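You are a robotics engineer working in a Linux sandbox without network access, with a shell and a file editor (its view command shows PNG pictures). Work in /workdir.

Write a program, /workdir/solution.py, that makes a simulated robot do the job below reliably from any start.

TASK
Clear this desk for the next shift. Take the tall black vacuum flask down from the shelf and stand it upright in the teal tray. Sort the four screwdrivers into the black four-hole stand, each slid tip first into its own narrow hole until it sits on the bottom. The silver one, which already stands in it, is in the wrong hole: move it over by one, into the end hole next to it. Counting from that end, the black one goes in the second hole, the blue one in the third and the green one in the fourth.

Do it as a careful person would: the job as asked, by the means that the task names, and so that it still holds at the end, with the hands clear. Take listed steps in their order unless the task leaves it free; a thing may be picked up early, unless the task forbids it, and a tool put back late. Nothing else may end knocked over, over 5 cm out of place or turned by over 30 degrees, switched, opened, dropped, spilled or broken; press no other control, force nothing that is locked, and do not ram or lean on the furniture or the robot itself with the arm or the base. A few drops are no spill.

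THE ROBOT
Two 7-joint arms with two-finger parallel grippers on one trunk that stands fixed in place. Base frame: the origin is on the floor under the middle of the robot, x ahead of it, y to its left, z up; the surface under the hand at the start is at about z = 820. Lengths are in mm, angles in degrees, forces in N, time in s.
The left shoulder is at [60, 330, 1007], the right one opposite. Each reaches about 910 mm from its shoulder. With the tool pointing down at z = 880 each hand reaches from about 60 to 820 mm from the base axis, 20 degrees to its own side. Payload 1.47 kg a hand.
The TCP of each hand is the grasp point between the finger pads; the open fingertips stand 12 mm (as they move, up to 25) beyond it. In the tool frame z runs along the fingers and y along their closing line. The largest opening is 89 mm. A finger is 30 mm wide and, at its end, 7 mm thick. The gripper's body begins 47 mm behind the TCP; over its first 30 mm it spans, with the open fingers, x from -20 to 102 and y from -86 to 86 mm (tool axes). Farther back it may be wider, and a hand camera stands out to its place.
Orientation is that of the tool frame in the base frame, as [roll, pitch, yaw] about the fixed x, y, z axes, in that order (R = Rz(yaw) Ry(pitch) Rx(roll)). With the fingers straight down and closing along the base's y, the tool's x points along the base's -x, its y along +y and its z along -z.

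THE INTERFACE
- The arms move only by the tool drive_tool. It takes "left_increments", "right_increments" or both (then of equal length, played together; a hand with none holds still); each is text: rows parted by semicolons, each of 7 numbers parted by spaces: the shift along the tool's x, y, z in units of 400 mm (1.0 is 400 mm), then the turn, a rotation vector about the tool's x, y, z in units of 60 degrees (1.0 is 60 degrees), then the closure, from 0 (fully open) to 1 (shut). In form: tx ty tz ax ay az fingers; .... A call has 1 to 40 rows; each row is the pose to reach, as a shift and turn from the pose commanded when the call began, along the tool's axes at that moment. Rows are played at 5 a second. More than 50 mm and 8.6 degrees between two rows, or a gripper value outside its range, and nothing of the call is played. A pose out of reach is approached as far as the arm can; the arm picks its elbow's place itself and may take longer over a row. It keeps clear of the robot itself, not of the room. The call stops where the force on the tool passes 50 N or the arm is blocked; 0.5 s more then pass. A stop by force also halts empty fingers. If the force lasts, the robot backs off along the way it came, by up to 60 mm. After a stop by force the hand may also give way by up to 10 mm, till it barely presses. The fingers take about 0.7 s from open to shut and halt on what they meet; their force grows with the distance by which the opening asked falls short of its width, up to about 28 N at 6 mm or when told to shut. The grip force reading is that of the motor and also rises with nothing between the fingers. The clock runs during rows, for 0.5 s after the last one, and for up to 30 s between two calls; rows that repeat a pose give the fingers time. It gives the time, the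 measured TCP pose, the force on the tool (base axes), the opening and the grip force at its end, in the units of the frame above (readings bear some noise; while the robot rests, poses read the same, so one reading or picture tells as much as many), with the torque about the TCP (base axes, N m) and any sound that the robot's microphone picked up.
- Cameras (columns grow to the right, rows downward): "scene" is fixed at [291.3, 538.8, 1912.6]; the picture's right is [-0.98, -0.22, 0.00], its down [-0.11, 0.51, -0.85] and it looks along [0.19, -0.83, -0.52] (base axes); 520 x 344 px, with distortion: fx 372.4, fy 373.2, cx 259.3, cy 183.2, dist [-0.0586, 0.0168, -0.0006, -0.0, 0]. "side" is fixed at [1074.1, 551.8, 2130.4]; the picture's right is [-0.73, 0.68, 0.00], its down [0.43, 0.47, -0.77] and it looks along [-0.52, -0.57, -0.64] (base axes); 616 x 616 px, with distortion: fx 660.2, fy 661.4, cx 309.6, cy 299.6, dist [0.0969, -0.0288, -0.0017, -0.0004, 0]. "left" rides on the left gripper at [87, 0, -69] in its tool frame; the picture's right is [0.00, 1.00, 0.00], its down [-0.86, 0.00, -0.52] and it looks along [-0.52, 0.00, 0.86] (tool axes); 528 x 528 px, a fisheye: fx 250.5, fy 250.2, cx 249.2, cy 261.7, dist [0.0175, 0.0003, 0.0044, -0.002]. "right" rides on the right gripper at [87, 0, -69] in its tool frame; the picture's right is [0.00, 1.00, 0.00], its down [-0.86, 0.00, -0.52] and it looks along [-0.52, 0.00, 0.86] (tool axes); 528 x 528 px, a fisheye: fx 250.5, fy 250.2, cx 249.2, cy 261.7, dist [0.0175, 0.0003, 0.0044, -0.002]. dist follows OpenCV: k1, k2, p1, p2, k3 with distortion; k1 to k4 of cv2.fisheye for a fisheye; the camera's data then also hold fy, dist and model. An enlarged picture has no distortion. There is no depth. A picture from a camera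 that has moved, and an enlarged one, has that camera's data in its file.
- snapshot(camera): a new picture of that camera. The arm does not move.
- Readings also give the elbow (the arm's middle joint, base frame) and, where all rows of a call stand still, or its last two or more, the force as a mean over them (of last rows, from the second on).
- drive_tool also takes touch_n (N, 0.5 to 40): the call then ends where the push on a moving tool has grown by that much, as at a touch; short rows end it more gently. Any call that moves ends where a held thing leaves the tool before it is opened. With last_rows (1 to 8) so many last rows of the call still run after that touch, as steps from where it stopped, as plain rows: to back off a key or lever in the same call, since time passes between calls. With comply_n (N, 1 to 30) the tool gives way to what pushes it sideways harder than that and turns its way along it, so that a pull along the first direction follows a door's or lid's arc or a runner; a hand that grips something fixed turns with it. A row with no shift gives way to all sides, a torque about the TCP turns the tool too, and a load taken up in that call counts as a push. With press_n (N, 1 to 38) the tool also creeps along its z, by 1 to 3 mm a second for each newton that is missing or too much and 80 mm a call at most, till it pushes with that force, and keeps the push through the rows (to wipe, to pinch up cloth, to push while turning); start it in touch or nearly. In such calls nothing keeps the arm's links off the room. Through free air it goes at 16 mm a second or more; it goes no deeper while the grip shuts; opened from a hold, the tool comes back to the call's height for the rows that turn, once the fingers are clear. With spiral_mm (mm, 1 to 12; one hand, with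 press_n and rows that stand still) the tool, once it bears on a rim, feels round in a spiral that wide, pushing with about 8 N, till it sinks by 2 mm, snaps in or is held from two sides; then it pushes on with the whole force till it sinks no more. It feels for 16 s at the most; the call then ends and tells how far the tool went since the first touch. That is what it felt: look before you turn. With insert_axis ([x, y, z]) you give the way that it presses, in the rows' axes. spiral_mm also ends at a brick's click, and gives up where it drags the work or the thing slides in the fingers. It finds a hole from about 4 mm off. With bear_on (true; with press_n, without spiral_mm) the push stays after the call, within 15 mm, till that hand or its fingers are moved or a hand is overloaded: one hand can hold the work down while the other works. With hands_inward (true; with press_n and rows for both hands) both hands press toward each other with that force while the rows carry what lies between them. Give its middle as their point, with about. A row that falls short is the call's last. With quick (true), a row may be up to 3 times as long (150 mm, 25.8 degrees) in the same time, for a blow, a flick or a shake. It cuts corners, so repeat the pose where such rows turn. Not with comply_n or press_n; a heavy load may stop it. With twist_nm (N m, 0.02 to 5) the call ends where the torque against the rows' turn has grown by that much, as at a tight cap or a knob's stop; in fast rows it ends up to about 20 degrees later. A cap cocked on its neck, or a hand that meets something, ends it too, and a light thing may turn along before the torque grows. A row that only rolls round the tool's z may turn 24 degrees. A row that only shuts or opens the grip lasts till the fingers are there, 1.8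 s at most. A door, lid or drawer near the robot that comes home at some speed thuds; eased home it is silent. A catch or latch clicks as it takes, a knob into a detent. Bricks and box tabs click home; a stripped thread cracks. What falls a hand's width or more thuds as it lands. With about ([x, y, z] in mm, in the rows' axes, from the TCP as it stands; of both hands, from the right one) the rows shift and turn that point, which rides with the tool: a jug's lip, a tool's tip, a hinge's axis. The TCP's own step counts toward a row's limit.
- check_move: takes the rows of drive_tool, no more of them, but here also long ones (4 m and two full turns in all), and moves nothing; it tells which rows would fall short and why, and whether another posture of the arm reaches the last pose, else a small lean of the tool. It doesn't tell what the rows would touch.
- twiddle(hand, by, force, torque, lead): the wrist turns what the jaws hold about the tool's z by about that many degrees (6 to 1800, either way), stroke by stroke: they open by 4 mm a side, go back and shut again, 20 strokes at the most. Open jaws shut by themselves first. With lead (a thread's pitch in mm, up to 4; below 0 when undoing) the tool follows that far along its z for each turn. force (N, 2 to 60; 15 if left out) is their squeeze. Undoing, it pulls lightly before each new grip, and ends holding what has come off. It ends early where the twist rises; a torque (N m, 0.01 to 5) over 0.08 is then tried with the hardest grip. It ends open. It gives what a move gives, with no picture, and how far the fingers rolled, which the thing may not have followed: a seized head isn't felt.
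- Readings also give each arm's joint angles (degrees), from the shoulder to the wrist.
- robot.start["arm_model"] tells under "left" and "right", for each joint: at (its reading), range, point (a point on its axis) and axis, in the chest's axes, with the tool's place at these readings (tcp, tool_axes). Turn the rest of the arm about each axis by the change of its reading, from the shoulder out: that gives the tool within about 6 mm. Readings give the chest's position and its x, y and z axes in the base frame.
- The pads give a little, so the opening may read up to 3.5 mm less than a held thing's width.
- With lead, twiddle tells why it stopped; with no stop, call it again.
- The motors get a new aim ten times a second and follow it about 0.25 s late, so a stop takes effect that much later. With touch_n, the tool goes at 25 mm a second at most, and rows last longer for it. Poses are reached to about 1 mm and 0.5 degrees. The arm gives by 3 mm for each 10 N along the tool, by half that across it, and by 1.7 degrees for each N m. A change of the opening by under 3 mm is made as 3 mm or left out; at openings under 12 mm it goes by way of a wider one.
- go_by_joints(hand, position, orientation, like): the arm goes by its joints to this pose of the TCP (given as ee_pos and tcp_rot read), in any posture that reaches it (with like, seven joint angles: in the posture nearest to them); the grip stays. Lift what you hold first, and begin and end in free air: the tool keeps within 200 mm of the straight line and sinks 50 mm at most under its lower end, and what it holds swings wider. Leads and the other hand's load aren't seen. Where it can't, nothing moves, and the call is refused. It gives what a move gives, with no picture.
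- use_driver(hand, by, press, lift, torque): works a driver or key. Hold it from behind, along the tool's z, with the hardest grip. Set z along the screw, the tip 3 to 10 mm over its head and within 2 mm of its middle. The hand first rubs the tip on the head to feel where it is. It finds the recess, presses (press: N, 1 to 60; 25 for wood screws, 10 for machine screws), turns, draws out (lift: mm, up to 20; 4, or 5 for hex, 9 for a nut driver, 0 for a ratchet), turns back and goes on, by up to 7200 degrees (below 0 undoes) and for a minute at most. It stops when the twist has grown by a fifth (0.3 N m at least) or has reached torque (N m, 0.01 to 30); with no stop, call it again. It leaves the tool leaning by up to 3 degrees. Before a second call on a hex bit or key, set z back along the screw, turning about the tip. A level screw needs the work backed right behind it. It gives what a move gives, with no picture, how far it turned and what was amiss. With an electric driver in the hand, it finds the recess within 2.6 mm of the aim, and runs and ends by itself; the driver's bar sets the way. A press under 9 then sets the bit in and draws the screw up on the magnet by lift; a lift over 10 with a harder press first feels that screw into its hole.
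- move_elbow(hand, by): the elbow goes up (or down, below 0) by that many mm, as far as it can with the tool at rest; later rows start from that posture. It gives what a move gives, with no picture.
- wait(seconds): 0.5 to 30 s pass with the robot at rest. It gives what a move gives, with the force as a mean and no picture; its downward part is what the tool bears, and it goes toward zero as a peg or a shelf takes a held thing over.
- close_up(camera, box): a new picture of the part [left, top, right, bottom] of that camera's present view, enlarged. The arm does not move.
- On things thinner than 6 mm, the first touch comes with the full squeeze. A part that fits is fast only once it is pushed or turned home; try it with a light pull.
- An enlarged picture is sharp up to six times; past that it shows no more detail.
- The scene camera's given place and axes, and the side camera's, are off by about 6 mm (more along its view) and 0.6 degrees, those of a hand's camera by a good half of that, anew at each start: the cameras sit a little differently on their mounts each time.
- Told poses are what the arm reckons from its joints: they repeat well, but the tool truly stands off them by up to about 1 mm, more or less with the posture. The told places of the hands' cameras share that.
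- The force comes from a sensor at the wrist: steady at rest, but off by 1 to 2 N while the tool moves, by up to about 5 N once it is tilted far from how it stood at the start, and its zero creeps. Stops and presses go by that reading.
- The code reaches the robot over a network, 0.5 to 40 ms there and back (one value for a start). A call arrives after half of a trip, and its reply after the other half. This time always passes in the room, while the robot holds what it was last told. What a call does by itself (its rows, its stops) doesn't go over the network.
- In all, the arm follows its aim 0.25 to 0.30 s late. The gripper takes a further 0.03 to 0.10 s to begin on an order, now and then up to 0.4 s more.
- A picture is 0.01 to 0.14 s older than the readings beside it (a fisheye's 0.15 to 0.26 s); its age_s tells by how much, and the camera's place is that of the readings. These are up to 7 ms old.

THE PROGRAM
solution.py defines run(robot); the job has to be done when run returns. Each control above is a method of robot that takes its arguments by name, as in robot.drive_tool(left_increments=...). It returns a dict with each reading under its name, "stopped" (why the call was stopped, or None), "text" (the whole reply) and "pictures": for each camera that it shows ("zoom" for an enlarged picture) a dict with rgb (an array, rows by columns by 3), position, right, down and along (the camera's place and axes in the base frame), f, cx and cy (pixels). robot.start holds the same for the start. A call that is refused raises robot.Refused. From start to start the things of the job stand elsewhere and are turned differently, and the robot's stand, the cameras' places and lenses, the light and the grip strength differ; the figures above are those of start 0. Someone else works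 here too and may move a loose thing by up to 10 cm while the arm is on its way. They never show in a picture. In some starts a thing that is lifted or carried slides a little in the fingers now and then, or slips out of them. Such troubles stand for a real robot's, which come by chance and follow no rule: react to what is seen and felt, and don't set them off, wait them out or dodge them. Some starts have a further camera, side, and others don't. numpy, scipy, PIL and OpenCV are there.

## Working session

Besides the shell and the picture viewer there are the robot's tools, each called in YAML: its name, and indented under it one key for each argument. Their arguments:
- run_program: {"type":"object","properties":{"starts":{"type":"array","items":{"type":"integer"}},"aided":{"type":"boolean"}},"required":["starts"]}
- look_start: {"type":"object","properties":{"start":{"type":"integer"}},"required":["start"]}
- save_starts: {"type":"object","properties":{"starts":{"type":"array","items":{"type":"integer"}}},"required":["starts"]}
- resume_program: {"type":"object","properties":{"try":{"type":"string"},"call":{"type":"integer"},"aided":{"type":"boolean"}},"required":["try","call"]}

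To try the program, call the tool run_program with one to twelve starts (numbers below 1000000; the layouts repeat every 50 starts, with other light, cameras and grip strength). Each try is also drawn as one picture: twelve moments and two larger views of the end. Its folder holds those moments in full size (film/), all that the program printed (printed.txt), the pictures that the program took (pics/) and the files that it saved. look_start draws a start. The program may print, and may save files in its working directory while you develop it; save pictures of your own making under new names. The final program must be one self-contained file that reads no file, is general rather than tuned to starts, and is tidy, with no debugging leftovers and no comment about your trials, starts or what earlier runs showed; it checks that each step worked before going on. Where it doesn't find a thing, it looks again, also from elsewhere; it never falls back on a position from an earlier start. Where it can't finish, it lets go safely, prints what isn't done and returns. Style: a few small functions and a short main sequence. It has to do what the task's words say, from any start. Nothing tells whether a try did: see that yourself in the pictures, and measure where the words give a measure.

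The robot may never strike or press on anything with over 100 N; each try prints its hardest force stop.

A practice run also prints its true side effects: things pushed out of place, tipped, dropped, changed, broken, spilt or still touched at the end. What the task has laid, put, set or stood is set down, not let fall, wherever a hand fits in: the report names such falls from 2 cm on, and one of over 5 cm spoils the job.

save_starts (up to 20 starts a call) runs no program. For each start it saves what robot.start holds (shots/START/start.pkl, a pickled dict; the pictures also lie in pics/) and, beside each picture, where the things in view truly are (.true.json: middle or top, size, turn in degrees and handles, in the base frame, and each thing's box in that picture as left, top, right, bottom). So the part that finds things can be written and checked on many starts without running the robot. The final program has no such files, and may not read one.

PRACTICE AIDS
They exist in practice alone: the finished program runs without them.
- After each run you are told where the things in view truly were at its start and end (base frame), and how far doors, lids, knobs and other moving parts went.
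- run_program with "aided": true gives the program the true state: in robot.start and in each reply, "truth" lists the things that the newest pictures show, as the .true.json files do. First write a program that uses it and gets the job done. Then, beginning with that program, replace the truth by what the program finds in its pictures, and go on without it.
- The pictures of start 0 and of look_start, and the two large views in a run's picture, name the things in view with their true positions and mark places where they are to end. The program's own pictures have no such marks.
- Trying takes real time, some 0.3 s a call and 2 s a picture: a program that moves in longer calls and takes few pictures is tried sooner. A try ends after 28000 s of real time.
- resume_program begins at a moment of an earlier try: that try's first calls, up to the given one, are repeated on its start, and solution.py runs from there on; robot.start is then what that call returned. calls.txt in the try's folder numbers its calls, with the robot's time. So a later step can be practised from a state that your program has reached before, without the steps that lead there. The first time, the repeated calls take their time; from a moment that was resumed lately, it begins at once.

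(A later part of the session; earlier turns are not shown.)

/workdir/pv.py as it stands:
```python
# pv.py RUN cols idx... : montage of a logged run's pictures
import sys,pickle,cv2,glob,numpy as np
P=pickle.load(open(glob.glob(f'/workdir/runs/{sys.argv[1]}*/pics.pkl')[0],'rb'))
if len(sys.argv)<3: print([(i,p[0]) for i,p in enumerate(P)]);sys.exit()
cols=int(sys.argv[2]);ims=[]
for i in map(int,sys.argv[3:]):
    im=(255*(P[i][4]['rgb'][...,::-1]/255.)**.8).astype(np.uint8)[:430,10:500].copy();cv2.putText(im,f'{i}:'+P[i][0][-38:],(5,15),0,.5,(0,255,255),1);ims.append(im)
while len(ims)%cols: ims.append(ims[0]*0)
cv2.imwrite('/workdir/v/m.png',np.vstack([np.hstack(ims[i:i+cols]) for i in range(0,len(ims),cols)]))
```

run_program:
  starts: [2,6]
  aided: true

```text
start 2: the program ran to its end; ended at 269 s after 145 calls; force stops 0; side effects: none; picture: runs/016_start2/film.png
truly, at the start (base frame, mm): vacuum flask middle [507.0, -704.0, 1416.0], turned 53.0 degrees; job tray middle [771.0, -346.0, 836.0], turned -135.0 degrees; screwdriver middle [622.0, -471.0, 890.0], turned -135.0 degrees; desk stand hole one top [640.0, -449.0, 828.0], turned -135.0 degrees; screwdriver middle [473.0, -515.0, 826.0], turned -135.0 degrees; desk stand hole two top [619.0, -470.0, 828.0], turned -135.0 degrees; screwdriver middle [437.0, -550.0, 826.0], turned -135.0 degrees; desk stand hole three top [598.0, -491.0, 828.0], turned -135.0 degrees; screwdriver middle [402.0, -586.0, 826.0], turned -135.0 degrees; desk stand hole four top [576.0, -513.0, 828.0], turned -135.0 degrees; light bar wall switch middle [398.0, -879.0, 1067.0], turned to 12.0 degrees (shut -12.0, open 12.0); solder reel middle [226.0, -1117.0, 1353.0], turned -135.0 degrees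; ceramic fuse middle [64.0, -771.0, 824.0], turned -115.0 degrees; solder reel middle [226.0, -1117.0, 1379.0], turned -95.0 degrees; lithium cell middle [230.0, -930.0, 852.0], turned -135.0 degrees; contact plate middle [106.0, -884.0, 832.0], turned -135.0 degrees
truly, at the end (base frame, mm): vacuum flask middle [782.0, -317.0, 934.0], turned 66.0 degrees; job tray middle [771.0, -347.0, 836.0], turned -135.0 degrees; screwdriver middle [642.0, -448.0, 890.0], turned -137.0 degrees; desk stand hole one top [640.0, -449.0, 828.0], turned -135.0 degrees; screwdriver middle [621.0, -470.0, 890.0], turned 130.0 degrees; desk stand hole two top [619.0, -470.0, 828.0], turned -135.0 degrees; screwdriver middle [595.0, -492.0, 890.0], turned 130.0 degrees; desk stand hole three top [598.0, -491.0, 828.0], turned -135.0 degrees; screwdriver middle [576.0, -515.0, 890.0], turned 71.0 degrees; desk stand hole four top [576.0, -513.0, 828.0], turned -135.0 degrees; screwdriver stand middle [608.0, -481.0, 857.0], turned -135.0 degrees; hot air wand cord middle [743.0, -375.0, 1198.0]; shelf power supply power switch middle [659.0, -410.0, 1335.0], turned to 12.0 degrees (shut -12.0, open 12.0); shelf power supply output button middle [611.0, -459.0, 1378.0], slid to -0.0 (shut 0.0, open 3.0); shelf power supply voltage dial middle [645.0, -415.0, 1374.0], turned to 120.0 degrees (shut 0.0, open 240.0)
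truly, parts that move: light bar wall switch turns from -12 (shut) to 12 (open) degrees: 12 at the start, 12 to 12 on the way, 12 at the end; shelf power supply output button slides from 0 (shut) to 3 (open) mm: -0 at the start, -0 to -0 on the way, -0 at the end; shelf power supply power switch turns from -12 (shut) to 12 (open) degrees: 12 at the start, 12 to 12 on the way, 12 at the end; shelf power supply voltage dial turns from 0 (shut) to 240 (open) degrees: 120 at the start, 120 to 120 on the way, 120 at the end; wide rework station iron switch turns from -12 (shut) to 12 (open) degrees: -12 at the start, -12 to -12 on the way, -12 at the end; wide rework station iron heat dial turns from 0 (shut) to 240 (open) degrees: 0 at the start, 0 to 0 on the way, 0 at the end; stereo microscope focus knob turns from 0 (shut) to 240 (open) degrees: 0 at the start, 0 to 0 on the way, 0 at the end; stereo microscope ring light switch turns from -12 (shut) to 12 (open) degrees: -12 at the start, -12 to -12 on the way, -12 at the end
Done: the flask is in the tray, the screwdrivers are sorted.

start 6: the program ran to its end; ended at 543 s after 334 calls; force stops 0; side effects: none; picture: runs/016_start6/film.png
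truly, at the start (base frame, mm): vacuum flask middle [565.0, -665.0, 1416.0], turned -92.0 degrees; job tray middle [771.0, -346.0, 836.0], turned -135.0 degrees; screwdriver middle [622.0, -471.0, 890.0], turned -135.0 degrees; desk stand hole one top [640.0, -449.0, 828.0], turned -135.0 degrees; screwdriver middle [473.0, -515.0, 826.0], turned -135.0 degrees; desk stand hole two top [619.0, -470.0, 828.0], turned -135.0 degrees; screwdriver middle [437.0, -550.0, 826.0], turned -135.0 degrees; desk stand hole three top [598.0, -491.0, 828.0], turned -135.0 degrees; screwdriver middle [402.0, -586.0, 826.0], turned -135.0 degrees; desk stand hole four top [576.0, -513.0, 828.0], turned -135.0 degrees; light bar wall switch middle [398.0, -879.0, 1067.0], turned to 12.0 degrees (shut -12.0, open 12.0); solder reel middle [226.0, -1117.0, 1353.0], turned -135.0 degrees; ceramic fuse middle [64.0, -771.0, 824.0], turned -115.0 degrees; solder reel middle [226.0, -1117.0, 1379.0], turned -95.0 degrees; lithium cell middle [230.0, -930.0, 852.0], turned -135.0 degrees; contact plate middle [106.0, -884.0, 832.0], turned -135.0 degrees
truly, at the end (base frame, mm): vacuum flask middle [565.0, -665.0, 1416.0], turned -92.0 degrees; job tray middle [771.0, -346.0, 836.0], turned -135.0 degrees; screwdriver middle [639.0, -446.0, 890.0], turned -140.0 degrees; desk stand hole one top [640.0, -449.0, 828.0], turned -135.0 degrees; screwdriver middle [620.0, -468.0, 890.0], turned 129.0 degrees; desk stand hole two top [619.0, -470.0, 828.0], turned -135.0 degrees; screwdriver middle [599.0, -490.0, 890.0], turned 129.0 degrees; desk stand hole three top [598.0, -491.0, 828.0], turned -135.0 degrees; screwdriver middle [575.0, -511.0, 890.0], turned 36.0 degrees; desk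 stand hole four top [576.0, -512.0, 828.0], turned -135.0 degrees; screwdriver stand middle [608.0, -481.0, 857.0], turned -135.0 degrees; hot air wand cord middle [743.0, -375.0, 1198.0]; shelf power supply power switch middle [659.0, -410.0, 1335.0], turned to 12.0 degrees (shut -12.0, open 12.0); shelf power supply output button middle [611.0, -459.0, 1378.0], slid to -0.0 (shut 0.0, open 3.0); shelf power supply voltage dial middle [645.0, -415.0, 1374.0], turned to 120.0 degrees (shut 0.0, open 240.0)
truly, parts that move: light bar wall switch turns from -12 (shut) to 12 (open) degrees: 12 at the start, 12 to 12 on the way, 12 at the end; shelf power supply output button slides from 0 (shut) to 3 (open) mm: -0 at the start, -0 to -0 on the way, -0 at the end; shelf power supply power switch turns from -12 (shut) to 12 (open) degrees: 12 at the start, 12 to 12 on the way, 12 at the end; shelf power supply voltage dial turns from 0 (shut) to 240 (open) degrees: 120 at the start, 120 to 120 on the way, 120 at the end; wide rework station iron heat dial turns from 0 (shut) to 240 (open) degrees: 0 at the start, 0 to 0 on the way, 0 at the end; wide rework station iron switch turns from -12 (shut) to 12 (open) degrees: -12 at the start, -12 to -12 on the way, -12 at the end
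Trouble: the right hand shut to 0 mm, not to 15.
Trouble: the right hand shut to 0 mm, not to 15.
Trouble: the right hand shut to 0 mm, not to 15.
Trouble: the right hand shut to 0 mm, not to 15.
Trouble: the right hand shut to 0 mm, not to 15.
Trouble: the right hand shut to 0 mm, not to 15.
Trouble: the right hand shut to 0 mm, not to 15.
Trouble: the right hand shut to 0 mm, not to 15.
Trouble: the right hand shut to 0 mm, not to 15.
Not done: flask.
```

```bash
cd /workdir; cat runs/016_start2/log.txt; echo; head -60 runs/016_start6/log.txt; python pv.py 016_start6
```

```text
truth flask[199, -357, 1310, 98, 0] tray[130, 105, 836, -90, 0] stand[110, -60, 828, -90, 0] sd[113, -88, 890, -90, 3][39, -225, 826, -90, 90][38, -275, 826, -90, 90][39, -325, 826, -90, 90]
0 t=0 == locate_desk 
   0 find_desk [ 617.9 -348.2    0.   -43. ] s=0.57
   0 find_flask [ 171.  -352.9 1310.     3.6] s=0.27
   5 find_mat [-22.4   5.7   0.   -2. ] s=0.76
5 t=10 == survey flask[199, -357, 1310, 98, 0] tray[130, 105, 836, -90, 0] stand[110, -60, 828, -90, 0] sd[113, -88, 890, -90, 3][39, -225, 826, -90, 90][38, -275, 826, -90, 90][39, -325, 826, -90, 90]
   12 find_tray [132.8 109.4 824.    0.8] s=0.89
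   12 find_flask [147.9 123.5 828.  -51.6] s=0.09
   12 find_stand [ 110.5 -105.6  820.     0.1] s=0.84
   12 find_standing 0 [110.3 -60.6 860.8   0.2] s=0.34
   12 find_standing 1 [110.3 -90.6 836.7   0.1] s=1.00
   12 find_standing 2 [ 110.7 -120.4  821.1    0.1] s=0.20
   12 find_standing 3 [ 110.5 -150.6  839.     0.2] s=0.13
   12 find_lying black [ -65.8 -226.6  826.1    0.2] s=0.00
   12 find_lying green [ 100.6 -326.7  826.1 -179.6] s=0.98
   12 find_lying blue [ 101.3 -276.   826.1 -179.8] s=1.00
   12 survey ['flask', 'silver', 'black', 'blue', 'green']
12 t=18 == move_flask 
   22 find_flask [ 197.1 -357.6 1310.    96.2] s=0.87
   22 plan_carry right dip 12 goal [122.8 109.3 828.  110. ]
   30 find_flask [ 196.3 -358.8 1310.    96.9] s=0.66
   30 check_flask [ 196.4 -358.8 1310.    96.7]
   held 33 [ 175. -275. 1471.] flask [ 198.8 -356.4 1339.    98.     1. ] dz 131.6 w 16.0 Fz -5.9
   held 34 [ 60. 184. 995.] flask [102.4 110.3 865.  112.    1. ] dz 130.5 w 16.0 Fz -5.5
   held 35 [ 61. 185. 996.] flask [103.8 111.7 866.  112.    1. ] dz 130.5 w 16.0 Fz -5.9
  STOP 36 move_flask/drive [ 82.8 185.6 958. ] stopped in row 19 (right hand): the force on the tool changed by as much as was asked; the
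   held 36 [ 83. 186. 958.] flask [124.6 111.6 828.  111.    0. ] dz 130.0 w 15.6 Fz -3.4
38 t=69 == survey flask[125, 112, 828, 111, 0] tray[131, 105, 836, -90, 0] stand[110, -60, 828, -90, 0] sd[113, -88, 890, -90, 3][39, -225, 826, -90, 90][38, -275, 826, -90, 90][39, -325, 826, -90, 90]
   45 find_tray [137.6 113.1 824.    0.4] s=0.52
   45 find_flask [126.3 112.9 828.  112.9] s=0.57
   45 find_stand [ 110.2 -105.4  820.     0. ] s=0.86
   45 find_standing 0 [110.1 -60.4 856.5   0.1] s=0.34
   45 find_standing 1 [110.2 -90.4 834.    0. ] s=1.00
   45 find_standing 2 [ 110.6 -120.1  817.8   -0.1] s=0.16
   45 find_standing 3 [ 110.1 -150.4  835.6    0. ] s=0.16
   45 find_lying black [ 100.7 -226.3  826.1  180. ] s=1.08
   45 find_lying green [ 102.1 -327.4  826.1  179.8] s=0.94
   45 find_lying blue [ 101.  -275.8  826.1 -179.7] s=0.99
   45 survey ['silver', 'black', 'blue', 'green']
45 t=81 == sort_driver silver 
   45 plan_sorting silver right swing 85
   53 find_stand [ 109.5 -106.4  820.     0.5] s=0.55
   held 56 [ 109. -100. 1028.] [-36.    0.8  33.1] 2.0 w 12.0
   held 57 [  99. -240. 1047.] [-36.2  -0.1  32.5] 17.0 w 12.0
   held 58 [  99. -240. 1047.] [-35.6   0.5  33. ] 17.0 w 12.0
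   58 find_stand [ 109.5 -106.2  820.     0.1] s=0.87
   held 59 [ 109.  -69. 1029.] [-36.    0.4  33.3] 2.0 w 12.0
  STOP 60 sort_driver/slide_in/drive [109.4 -69.9 937.1] stopped in row 20 (right hand): the force on the tool changed by as much as was asked; the
   held 60 [109. -70. 937.] [-35.7  -0.   32.3] 2.0 w 12.0
   60 slide_in True
62 t=115 == survey flask[125, 112, 828, 111, 0] tray[131, 105, 836, -90, 0] stand[110, -60, 828, -90, 0] sd[111, -58, 890, -92, 2][39, -225, 826, -90, 90][38, -275, 826, -90, 90][39, -325, 826, -90, 90]
   70 find_tray [138.  113.1 824.    0.8] s=0.51
   70 find_flask [126.3 112.6 828.  112.7] s=0.57
   70 find_stand [ 110.6 -105.5  820.    -0.2] s=0.85
   70 find_standing 0 [110.7 -60.5 829.5  -0.1] s=0.92
   70 find_standing 1 [110.5 -90.3 820.7  -0.1] s=0.01
   70 find_standing 2 [ 110.3 -120.5  823.4   -0.2] s=-0.02
   70 find_standing 3 [ 110.5 -150.6  831.6   -0.1] s=0.10
   70 find_lying black [ 100.7 -226.5  826.1  179.8] s=1.09
   70 find_lying green [ 102.6 -326.4  826.1 -179.6] s=0.96
   70 find_lying blue [ 101.  -275.9  826.1 -179.8] s=0.99
   70 survey ['black', 'blue', 'green']
70 t=129 == sort_driver black 
   70 find_lying black [ 100.6 -226.4  826.1  179.9] s=1.09
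   70 plan_sorting black right swing 85
   77 find_lying black [ 101.5 -226.6  826.1  179.8] s=1.11
   held 80 [  -2. -226.  937.] [-40.8   0.1  20.9] 90.0 w 13.2
   held 81 [  98. -241. 1048.] [-40.7   0.1  20.5] 45.0 w 13.2
   held 82 [  98. -241. 1048.] [-40.7   0.1  20.5] 45.0 w 13.2
   82 find_stand [ 109.3 -105.6  820.     0.8] s=0.74
   held 83 [ 109. -109. 1023.] [-40.4   0.   19.9] 0.0 w 13.2
  STOP 84 sort_driver/slide_in/drive [ 107.9 -110.1  930.3] stopped in row 21 (right hand): the force on the tool changed by as much as was asked; the
   held 84 [ 108. -110.  930.] [-40.3  -0.6  20.7] 0.0 w 13.2
   84 slide_in True
86 t=164 == survey flask[125, 112, 828, 111, 0] tray[131, 105, 836, -90, 0] stand[110, -60, 828, -90, 0] sd[111, -58, 890, -92, 2][111, -88, 890, 175, 3][38, -275, 826, -90, 90][39, -325, 826, -90, 90]
   95 find_tray [137.6 111.9 824.    1.3] s=0.57
   95 find_flask [126.2 113.4 828.  112.6] s=0.61
   95 find_stand [ 110.8 -105.3  820.    -0.4] s=0.84
   95 find_standing 0 [111.1 -60.3 829.1  -0.3] s=0.92
   95 find_standing 1 [110.9 -90.3 828.4  -0.4] s=1.00
   95 find_standing 2 [ 111.1 -120.   817.3   -0.4] s=0.12
   95 find_standing 3 [ 110.5 -150.3  833.8   -0.3] s=0.18
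   95 find_lying green [  99.4 -325.9  826.1 -179.3] s=0.94
   95 find_lying blue [ 101.4 -275.9  826.1 -179.7] s=1.01
   95 survey ['blue', 'green']
95 t=177 == sort_driver blue 
   95 find_lying blue [ 101.3 -275.7  826.1 -179.7] s=1.01
   95 plan_sorting blue right swing 85
   103 find_lying blue [ 101.5 -276.1  826.1 -179.9] s=1.04
   held 106 [  -1. -276.  938.] [-40.3   0.5  19.7] 90.0 w 13.2
   held 107 [  98. -239. 1047.] [-39.9   0.1  20. ] 45.0 w 13.2
   held 108 [  98. -239. 1047.] [-39.9   0.1  20. ] 45.0 w 13.2
   108 find_stand [ 109.9 -106.8  820.     0.1] s=0.72
   held 109 [ 108. -140. 1023.] [-39.7   0.2  20. ] 0.0 w 13.2
  STOP 110 sort_driver/slide_in/drive [ 108.5 -141.3  929.7] stopped in row 21 (right hand): the force on the tool changed by as much as was asked; the
   held 110 [ 109. -141.  930.] [-39.8   0.1  19.4] 0.0 w 13.2
   110 slide_in True
112 t=214 == survey flask[125, 112, 828, 111, 0] tray[131, 105, 836, -90, 0] stand[110, -60, 828, -90, 0] sd[111, -58, 890, -92, 2][111, -88, 890, 175, 3][109, -122, 890, 175, 3][39, -325, 826, -90, 90]
   120 find_tray [129.1 111.1 824.    1.1] s=0.57
   120 find_flask [124.9 112.4 828.  112. ] s=0.58
   120 find_stand [ 109.7 -105.   820.    -0.4] s=0.77
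   120 find_standing 0 [110.1 -59.9 830.1  -0.4] s=0.92
   120 find_standing 1 [109.8 -90.  835.3  -0.4] s=1.00
   120 find_standing 2 [ 109.5 -120.1  831.    -0.6] s=1.00
   120 find_standing 3 [ 109.3 -150.   836.7   -0.4] s=0.11
   120 find_lying green [ 100.7 -324.8  826.1 -179.2] s=0.97
   120 survey ['green']
120 t=224 == sort_driver green 
   120 find_lying green [ 100.6 -324.8  826.1 -179.3] s=0.98
   120 plan_sorting green right swing 85
   129 find_lying green [ 101.5 -326.3  826.1  179.9] s=1.09
   held 132 [  -2. -327.  937.] [-39.5   0.5  19.4] 90.0 w 13.2
   held 133 [  97. -240. 1047.] [-39.2   0.3  19.2] 45.0 w 13.2
   held 134 [  97. -240. 1047.] [-39.2   0.3  19.2] 45.0 w 13.2
   134 find_stand [ 109.2 -106.3  820.     0.8] s=0.62
   held 135 [ 108. -170. 1023.] [-39.4  -0.1  19.1] 0.0 w 13.2
  STOP 136 sort_driver/slide_in/drive [ 108.8 -169.3  928.6] stopped in row 21 (right hand): the force on the tool changed by as much as was asked; the
   held 136 [ 109. -169.  929.] [-38.8  -3.9  46.2] 3.0 w 13.2
   held 136 [ 109. -169.  929.] [-38.7  -0.5  19.5] 0.0 w 13.2
   136 slide_in True
138 t=261 == survey flask[125, 112, 828, 111, 0] tray[131, 105, 836, -90, 0] stand[110, -60, 828, -90, 0] sd[111, -58, 890, -92, 2][111, -88, 890, 175, 3][109, -122, 890, 175, 3][111, -152, 890, 116, 3]
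   145 find_tray [137.6 112.9 824.    1. ] s=0.54
   145 find_flask [126.2 113.4 828.  112.8] s=0.61
   145 find_stand [ 110.8 -105.3  820.    -0.2] s=0.75
   145 find_standing 0 [111.  -60.3 828.2  -0.2] s=0.91
   145 find_standing 1 [110.8 -90.3 835.3  -0.2] s=1.00
   145 find_standing 2 [ 110.8 -120.3  827.9   -0.3] s=1.00
   145 find_standing 3 [ 110.6 -150.3  828.    -0.2] s=0.99
   145 survey []
>>> Done: the flask is in the tray, the screwdrivers are sorted.
END 145 calls t 268.8 cpu 46 flask[125, 112, 828, 111, 0] tray[131, 105, 836, -90, 0] stand[110, -60, 828, -90, 0] sd[111, -58, 890, -92, 2][111, -88, 890, 175, 3][109, -122, 890, 175, 3][111, -152, 890, 116, 3] cam Found(frame=array([ 2.2,  3.1, -7.9]), score=np.float64(0.914130926892652)) Found(frame=array([0., 0., 0.]), score=0.5)

truth flask[194, -249, 1310, -47, 0] tray[130, 105, 836, -90, 0] stand[110, -60, 828, -90, 0] sd[113, -88, 890, -90, 3][39, -225, 826, -90, 90][38, -275, 826, -90, 90][39, -325, 826, -90, 90]
0 t=0 == locate_desk 
   0 find_desk [ 598.9 -333.5    0.   -43.7] s=0.48
   0 find_flask [ 181.4 -251.8 1310.    -5.1] s=0.27
   5 find_mat [-0.6 10.2  0.  -1.6] s=0.80
5 t=11 == survey flask[194, -249, 1310, -47, 0] tray[130, 105, 836, -90, 0] stand[110, -60, 828, -90, 0] sd[113, -88, 890, -90, 3][39, -225, 826, -90, 90][38, -275, 826, -90, 90][39, -325, 826, -90, 90]
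   11 find_tray [130.4 107.9 824.   -0. ] s=0.78
   11 find_flask [147.8 121.2 828.  -52.3] s=0.10
   11 find_stand [ 111.4 -106.1  820.    -0.2] s=0.79
   11 find_standing 0 [111.6 -61.  861.7  -0.2] s=0.32
   11 find_standing 1 [111.4 -91.1 835.5  -0.2] s=1.00
   11 find_standing 2 [ 111.7 -120.7  818.7   -0.3] s=0.18
   11 find_standing 3 [ 111.2 -151.1  833.1   -0.2] s=0.14
   11 find_lying blue [ 102.5 -275.4  826.1 -179.8] s=0.91
   11 find_lying green [ 102.7 -326.1  826.1 -179.8] s=0.80
   11 find_lying black [ 102.5 -225.6  826.1 -179.6] s=0.89
   11 survey ['flask', 'silver', 'black', 'blue', 'green']
11 t=17 == move_flask 
   21 find_flask [ 195.1 -249.3 1310.  -120.5] s=0.89
   21 plan_carry right dip 12 goal [120.4 107.9 828.  -70. ]
   25 find_flask [ 193.3 -250.1 1310.    94.8] s=0.68
   25 check_flask [ 196.8 -250.4 1310.  -116.9]
>>> Trouble: the right hand shut to 0 mm, not to 15.
29 t=45 == survey flask[194, -249, 1310, -47, 0] tray[130, 105, 836, -90, 0] stand[110, -60, 828, -90, 0] sd[113, -88, 890, -90, 3][39, -225, 826, -90, 90][38, -275, 826, -90, 90][39, -325, 826, -90, 90]
   35 find_tray [131.2 107.9 824.    0.2] s=0.78
   35 find_flask [143.4 118.5 828.  -52. ] s=0.08
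   35 find_stand [ 111.6 -106.   820.    -0.1] s=0.81
   35 find_standing 0 [111.7 -60.9 855.5  -0.1] s=0.34
   35 find_standing 1 [111.6 -91.  834.4  -0.1] s=1.00
   35 find_standing 2 [ 111.9 -120.6  817.2   -0.3] s=0.15
   35 find_standing 3 [ 111.5 -151.1  827.2   -0.1] s=0.14
   35 find_lying blue [ 103.2 -275.6  826.1 -179.6] s=0.92
   35 find_lying green [ 102.1 -326.9  826.1 -179.8] s=0.81
   35 find_lying black [ 102.1 -226.2  826.1 -179.9] s=0.99
   35 survey ['flask', 'silver', 'black', 'blue', 'green']
35 t=53 == move_flask 
   43 find_flask [ 195.8 -249.4 1310.  -120.2] s=0.88
   43 plan_carry right dip 12 goal [121.2 107.8 828.  -70. ]
   47 find_flask [ 193.6 -250.  1310.    93.4] s=0.68
   47 check_flask [ 193.9 -250.  1310.  -120.4]
>>> Trouble: the right hand shut to 0 mm, not to 15.
51 t=81 == survey flask[194, -249, 1310, -47, 0] tray[130, 105, 836, -90, 0] stand[110, -60, 828, -90, 0] sd[113, -88, 890, -90, 3][39, -225, 826, -90, 90][38, -275, 826, -90, 90][39, -325, 826, -90, 90]
   57 find_tray [130.2 107.7 824.    0.5] s=0.77
   57 find_flask [143.8 118.5 828.  -52.4] s=0.09
   57 find_stand [ 111.2 -105.9  820.    -0.3] s=0.81
   57 find_standing 0 [111.5 -60.9 856.9  -0.4] s=0.32
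   57 find_standing 1 [111.3 -90.9 833.2  -0.3] s=1.00
   57 find_standing 2 [ 111.5 -120.6  818.    -0.4] s=0.15
   57 find_standing 3 [ 110.9 -151.   829.6   -0.4] s=0.11
   57 find_lying blue [ 102.  -275.4  826.1 -179.7] s=0.92
   57 find_lying green [ 102.2 -325.9  826.1 -179.6] s=0.81
   57 find_lying black [ 102.  -226.   826.1  180. ] s=0.91
   57 survey ['flask', 'silver', 'black', 'blue', 'green']
57 t=89 == move_flask 
   65 find_flask [ 196.4 -249.8 1310.  -120.1] s=0.88
   65 plan_carry right dip 12 goal [120.2 107.6 828.  -70. ]
   69 find_flask [ 197.7 -250.5 1310.    97.4] s=0.67
   69 check_flask [ 193.8 -250.1 1310.  -120.1]
>>> Trouble: the right hand shut to 0 mm, not to 15.
73 t=116 == survey flask[194, -249, 1310, -47, 0] tray[130, 105, 836, -90, 0] stand[110, -60, 828, -90, 0] sd[113, -88, 890, -90, 3][39, -225, 826, -90, 90][38, -275, 826, -90, 90][39, -325, 826, -90, 90]
[(0, '5 locate_desk'), (1, '11 survey'), (2, '15 move_flask/locate_flask'), (3, '21 move_flask/locate_flask'), (4, '25 move_flask/check_flask'), (5, '35 survey'), (6, '39 move_flask/locate_flask'), (7, '43 move_flask/locate_flask'), (8, '47 move_flask/check_flask'), (9, '57 survey'), (10, '61 move_flask/locate_flask'), (11, '65 move_flask/locate_flask'), (12, '69 move_flask/check_flask'), (13, '79 survey'), (14, '83 move_flask/locate_flask'), (15, '87 move_flask/locate_flask'), (16, '91 move_flask/check_flask'), (17, '101 survey'), (18, '105 move_flask/locate_flask'), (19, '109 move_flask/locate_flask'), (20, '113 move_flask/check_flask'), (21, '123 survey'), (22, '127 move_flask/locate_flask'), (23, '131 move_flask/locate_flask'), (24, '135 move_flask/check_flask'), (25, '144 survey'), (26, '148 move_flask/locate_flask'), (27, '152 move_flask/locate_flask'), (28, '156 move_flask/check_flask'),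 (29, '166 survey'), (30, '170 move_flask/locate_flask'), (31, '174 move_flask/locate_flask'), (32, '178 move_flask/check_flask'), (33, '188 survey'), (34, '192 move_flask/locate_flask'), (35, '196 move_flask/locate_flask'), (36, '200 move_flask/check_flask'), (37, '210 survey'), (38, '218 sort_driver/check_driver'), (39, '223 sort_driver/slide_in'), (40, '236 survey'), (41, '245 sort_driver/plan_sorting/search'), (42, '249 sort_driver/plan_sorting/search'), (43, '260 sort_driver/check_driver'), (44, '265 sort_driver/slide_in'), (45, '277 survey'), (46, '285 sort_driver/check_driver'), (47, '290 sort_driver/slide_in'), (48, '303 survey'), (49, '316 sort_driver/check_driver'), (50, '321 sort_driver/slide_in'), (51, '334 survey')]
```

View /workdir/runs/016_start2/film.png

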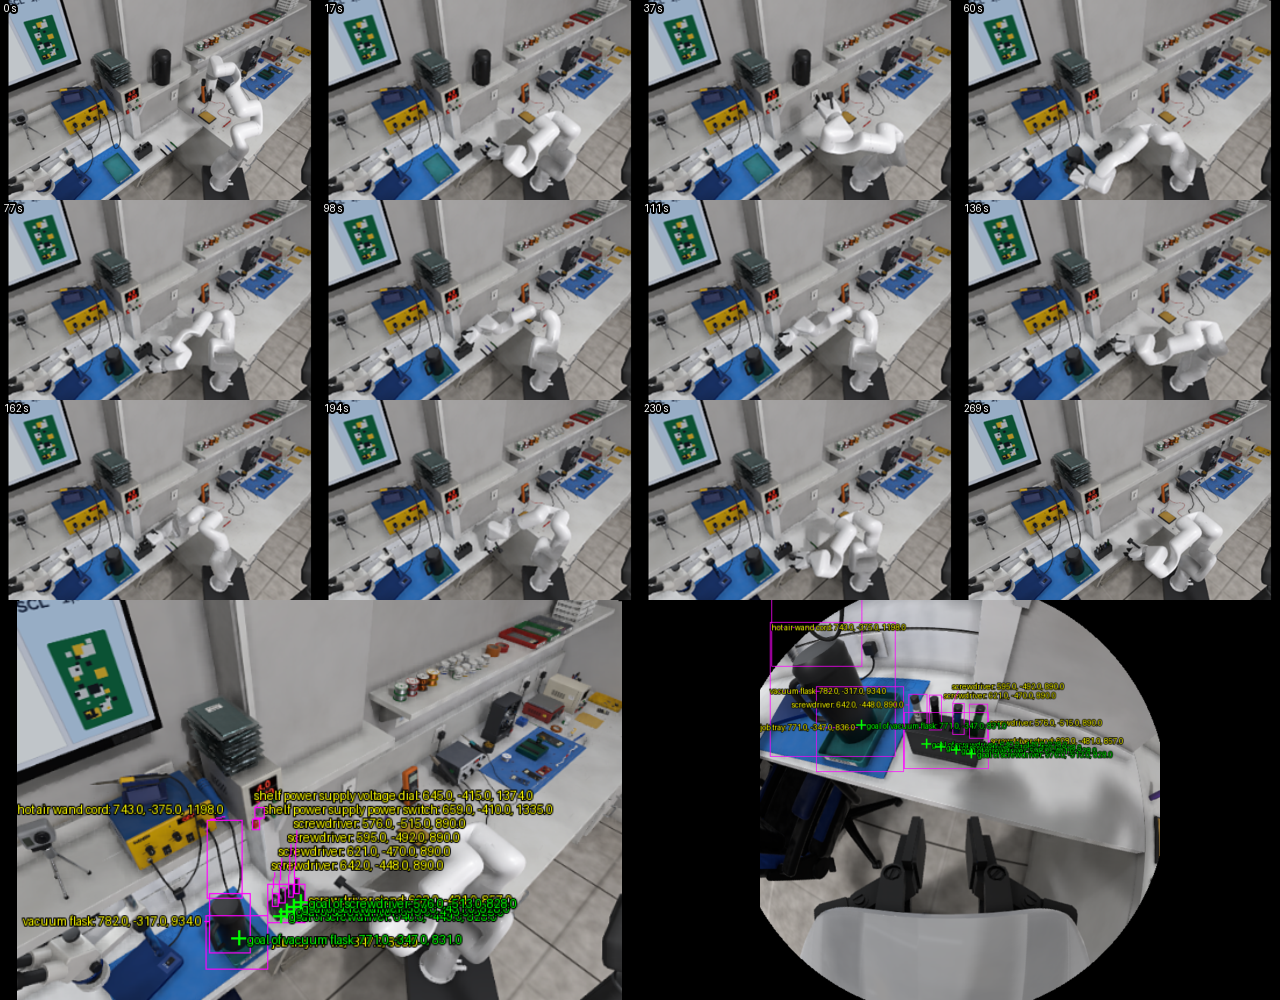

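```bash
cd /workdir; python pv.py 016_start6 3 1 2 3 4 40 41; tail -75 runs/016_start6/log.txt | grep -v find_standing
```

```text
   236 find_lying black [156.8 -53.3 826.1  38.2] s=0.45
   245 find_lying black [ 119.8 -226.3  826.1  179.6] s=0.56
   249 find_lying black [ 103.7 -225.9  826.1  179.6] s=1.00
   249 plan_sorting black right swing 85
   260 find_lying black [ 103.  -227.9  826.1  179.9] s=1.11
   held 263 [   0. -228.  938.] [-40.3   0.   18.9] 90.0 w 13.2
   held 264 [  99. -242. 1047.] [-40.3   0.1  19. ] 45.0 w 13.2
   held 265 [  99. -242. 1047.] [-40.3   0.1  19. ] 45.0 w 13.2
   265 find_stand [ 111.8 -106.2  820.    -0.2] s=0.76
   held 266 [ 111. -111. 1022.] [-40.2   0.5  19.4] 0.0 w 13.2
  STOP 267 sort_driver/slide_in/drive [ 110.1 -110.2  930.2] stopped in row 21 (right hand): the force on the tool changed by as much as was asked; the
   held 267 [ 110. -110.  930.] [-40.2  -5.5  49. ] 3.0 w 13.2
   held 267 [ 110. -110.  930.] [-40.2  -0.5  18.9] 1.0 w 13.2
   267 slide_in True
269 t=422 == survey flask[194, -249, 1310, -47, 0] tray[130, 105, 836, -90, 0] stand[110, -60, 828, -90, 0] sd[107, -59, 890, -95, 3][109, -88, 890, 174, 2][38, -275, 826, -90, 90][39, -325, 826, -90, 90]
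   277 find_tray [138.7 106.5 824.   -0.3] s=0.74
   277 find_flask [144.2 118.5 828.  -54.2] s=0.09
   277 find_stand [ 111.3 -106.4  820.    -0.2] s=0.79
   277 find_lying blue [ 102.6 -275.4  826.1 -179.5] s=0.91
   277 find_lying green [ 103.5 -325.3  826.1 -179.4] s=0.76
   277 survey ['flask', 'blue', 'green']
277 t=433 == sort_driver blue 
   277 find_lying blue [ 102.7 -275.4  826.1 -179.5] s=0.91
   277 plan_sorting blue right swing 85
   285 find_lying blue [ 103.5 -277.7  826.1 -180. ] s=1.03
   held 288 [   0. -277.  937.] [-41.2  -0.9  20.2] 90.0 w 13.2
   held 289 [  99. -241. 1048.] [-41.1   0.1  20.6] 45.0 w 13.2
   held 290 [  99. -241. 1048.] [-41.1   0.1  20.6] 45.0 w 13.2
   290 find_stand [ 112.4 -107.2  820.    -0.6] s=0.68
   held 291 [ 110. -141. 1023.] [-40.4  -0.1  20.1] 1.0 w 13.2
  STOP 292 sort_driver/slide_in/drive [ 110.2 -140.6  930.5] stopped in row 21 (right hand): the force on the tool changed by as much as was asked; the
   held 292 [ 110. -141.  931.] [-40.7  -4.3  50.4] 2.0 w 13.2
   held 292 [ 110. -141.  931.] [-40.6  -0.3  20.3] 0.0 w 13.2
   292 slide_in True
294 t=470 == survey flask[194, -249, 1310, -47, 0] tray[130, 105, 836, -90, 0] stand[110, -60, 828, -90, 0] sd[107, -59, 890, -95, 3][109, -88, 890, 174, 2][110, -118, 890, 174, 0][39, -325, 826, -90, 90]
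   303 find_tray [131.5 106.5 824.   -0.1] s=0.78
   303 find_flask [143.7 116.8 828.  -52. ] s=0.09
   303 find_stand [ 111.6 -106.8  820.    -0.3] s=0.75
   303 find_lying green [ 102.6 -325.8  826.1 -179.5] s=0.76
   303 survey ['flask', 'green']
303 t=483 == sort_driver green 
   303 find_lying green [ 104.1 -326.   826.1 -179.6] s=0.76
   303 plan_sorting green right swing 20
   316 find_lying green [ 103.3 -327.6  826.1  179.9] s=0.96
   held 319 [   0. -328.  938.] [-40.6  -0.3  20.6] 90.0 w 13.2
   held 320 [ -16. -152. 1048.] [-41.1  -0.   20.5] 44.0 w 12.8
   held 321 [ -16. -152. 1048.] [-41.1  -0.   20.5] 44.0 w 12.8
   321 find_stand [ 110.4 -105.5  820.     0.2] s=0.76
   held 322 [  93. -158. 1023.] [-40.5  -0.2  20.1] 1.0 w 12.8
  STOP 323 sort_driver/slide_in/drive [  92.2 -157.2  953.7] stopped in row 16 (right hand): the force on the tool changed by as much as was asked; the
   held 323 [  92. -157.  954.] [-40.7   0.4  18.2] 0.0 w 11.7
  STOP 324 sort_driver/slide_in [  93.7 -158.3  930.6] stopped in row 4 (right hand): it sank and bears again, or is held from two sides; the com
  PRESS 324 sort_driver/slide_in [  93.7 -158.3  930.6] time_s: 529.6 left_ee_pos: [326.8, 330.1, 1229.6] left_tcp_rot: [180.0, 0.0, -180.0] left_contact_force: [-0.2, 0.9, 0.4] left_mean force: [-0.36, 0.87, 0.34] l
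   held 324 [  94. -158.  931.] [-40.6 -29.4  30.4] 0.0 w 11.7
   held 324 [  94. -158.  931.] [-40.6  -0.2  17.6] 0.0 w 11.7
   324 slide_in True
326 t=534 == survey flask[194, -249, 1310, -47, 0] tray[130, 105, 836, -90, 0] stand[110, -60, 828, -90, 0] sd[107, -59, 890, -95, 3][109, -88, 890, 174, 2][110, -118, 890, 174, 0][108, -150, 890, 81, 0]
   334 find_tray [130.8 107.1 824.   -0. ] s=0.78
   334 find_flask [143.1 118.7 828.  -53.2] s=0.09
   334 find_stand [ 111.7 -106.5  820.     0. ] s=0.72
   334 survey ['flask']
>>> Not done: flask.
END 334 calls t 542.7 cpu 93 flask[194, -249, 1310, -47, 0] tray[130, 105, 836, -90, 0] stand[110, -60, 828, -90, 0] sd[107, -59, 890, -95, 3][109, -88, 890, 174, 2][110, -118, 890, 174, 0][108, -150, 890, 81, 0] cam Found(frame=array([ 0.1,  2.6, -1.7]), score=np.float64(0.9175063470313158)) Found(frame=array([0., 0., 0.]), score=0.5)
```

View /workdir/v/m.png

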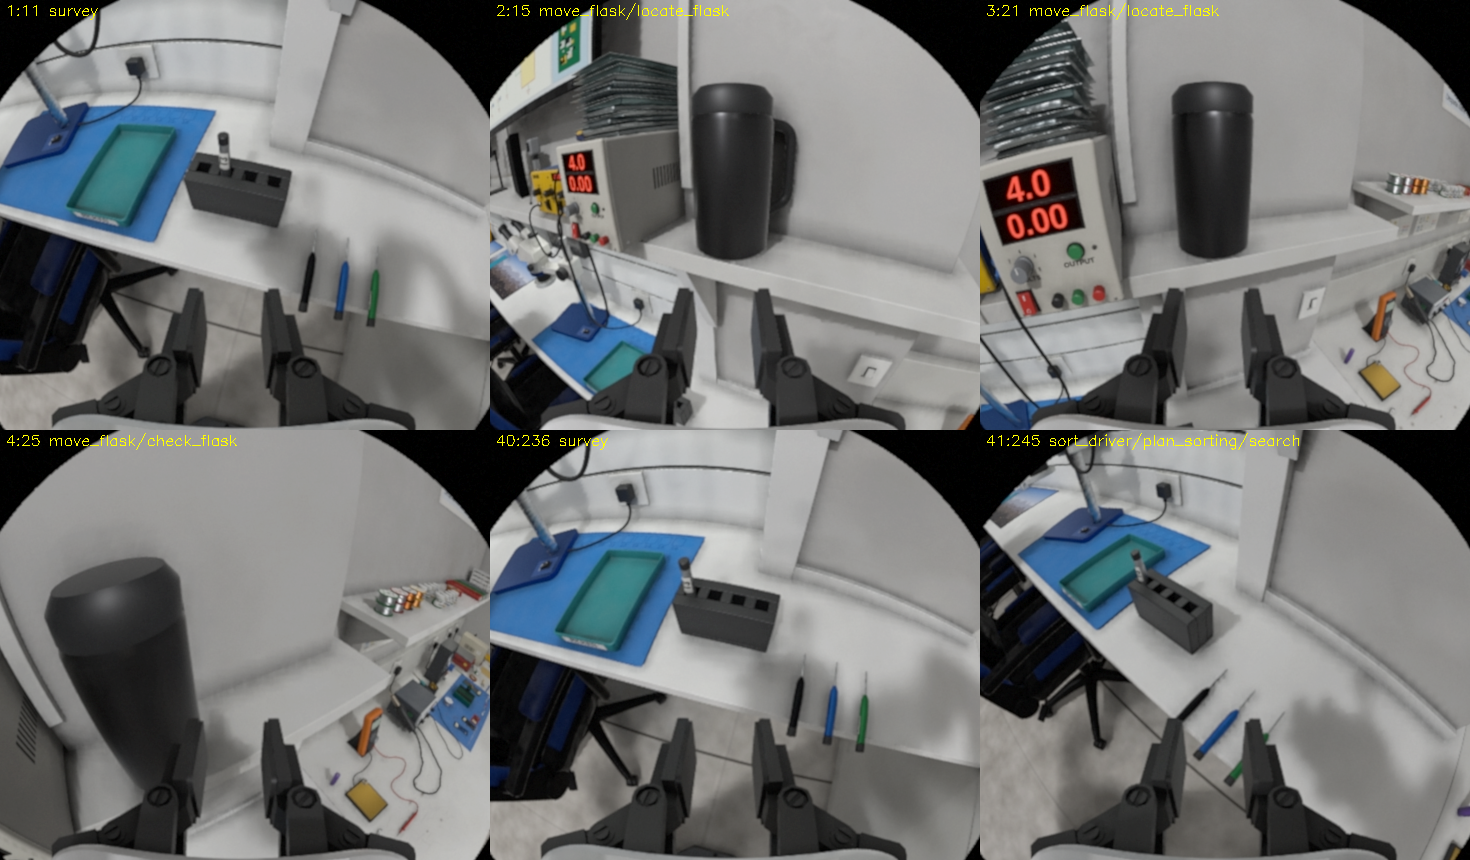

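```bash
cd /workdir; cat t5.py | head -60; ls runs; cat t7.py t8.py
```

```text
from dev import *
g=load('a_head','c_eye','d_find');globals().update(g)
for s in range(30):
    st=start(s);D=true_desk(truth(s));out=[]
    for cams in (('scene','side','left','right'),('scene','left','right')):
        t=time.time();F,sc=find_desk([View(st['pictures'][k],np.eye(4)) for k in cams])
        out+=[xyz(np.linalg.inv(D)@F@flat(170,120,0))-[170,120,0],round(sc*len(cams),2)]
    print(s,*out,round(time.time()-t,1))
003_start0
004_start0
005_start0
006_start0
007_start8
008_start11
009_start11
010_start11
011_start8
012_start0
012_start1
012_start2
012_start3
012_start5
012_start6
013_start5
014_start5
015_start2
015_start6
016_start2
016_start6
# offline planning test with true places
from dev import *
g=load('a_head','c_eye','d_find','b_arm','e_steps');globals().update(g)
class Rob:
    class Refused(Exception):pass
    def __init__(s,st): s.start=st
def mk(s):
    st=start(s);T=truth(s);D=true_desk(T);c=Cell(Rob(st));c.place_desk(D)
    c.things={'flask':flat(*true_flask(T,D),SHELF_Z),'tray':flat(130,105,0,824),'stand':flat(110,-105,0,820)}
    c.things['silver']=upright(c.things['stand'],1,0);c.holes=[None,'silver',None,None]
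    for k,n in enumerate(DRIVER_ORDER[1:]): c.things[n]=flat(18,-225-50*k,180,820)@LYING
    return c
def best(arm,way,wo=()):
    return arm.rate(way,arm.obstacles(wo))[1].max(initial=-99)
if __name__=='__main__':
  for s in (0,3,5,8,11):
    c=mk(s);a=c.right;print('start',s,'cam',a.camera_error,c.left.camera_error)
    for name,P,(b,sl,d,dip) in (('mat',MAT_MIDDLE-(60,250,0),(35,70,430,55)),('stand',(110,-105,890),STAND_VIEW),('stand',(110,-105,890),(15,50,270,40)),('stand',(110,-105,890),(15,45,270,35)),('fl',(200,-200,1420),(0,10,310,0)),('fl',(200,-450,1420),(0,10,310,0))):
        out=[]
        for sw in (-20,0,15,25,45):
            w=[viewpoint(np.array(P),b+sw,sl,d,dip)];out.append((round(best(a,w)),round(c.room(w,hand_balls(30)))))
        print('  ',name,(b,sl,d,dip),viewpoint(np.array(P),b,sl,d,dip)[:3,3],out)
from t7 import *
def desc(p):
    if not p: return None
    arm,c=p;return f"{arm.hand} dip {-np.degrees(np.arcsin(c.hold[2,2])):.0f} goal {xyz(c.goal).round()} slack {best(arm,carry_way(c),('flask','tray')):.0f} room {arm.cell.room(carry_way(c),hand_balls(29),('flask','tray')):.0f}"
for s in map(int,sys.argv[1:]):
    c=mk(s);c.reply=dict(c.reply,right_grip_width=29,left_grip_width=29);f=c.things['flask'];t=time.time()
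    p=plan_carry(c,f);txt=desc(p)
    if not p:
        x,y,z=f[:3,3];yaw=yaw_of(f)
        for aim in (100,112,88,124):
            aim*=np.sign(yaw);run=np.radians(aim-yaw)*50
            p=-555<y-run<-172 and plan_carry(c,flat(210,y-run,aim,z))
            if p: txt=f'ROLL {aim} run {run:.0f} '+desc(p);break
    print(s,xyz(f).round(),txt,round(time.time()-t,1),flush=True)
    if s in(0,3,5,8,11):
        c.things['flask']=flat(120,105,110,828)
        for k,n in enumerate(DRIVER_ORDER):
            g['search']=lambda cell,name,*a:cell.things[name]
            try:
                arm,so=plan_sorting(c,n);print('   ',n,arm.hand,so.swing,round(best(arm,sorting_way(so))),round(c.room(sorting_way(so),hand_balls(20),[n])))
            except Trouble as e: print('   ',e)
            c.holes=[*DRIVER_ORDER[:k+1],None,None,None][:4];c.things[n]=upright(c.things['stand'],k,0)
```

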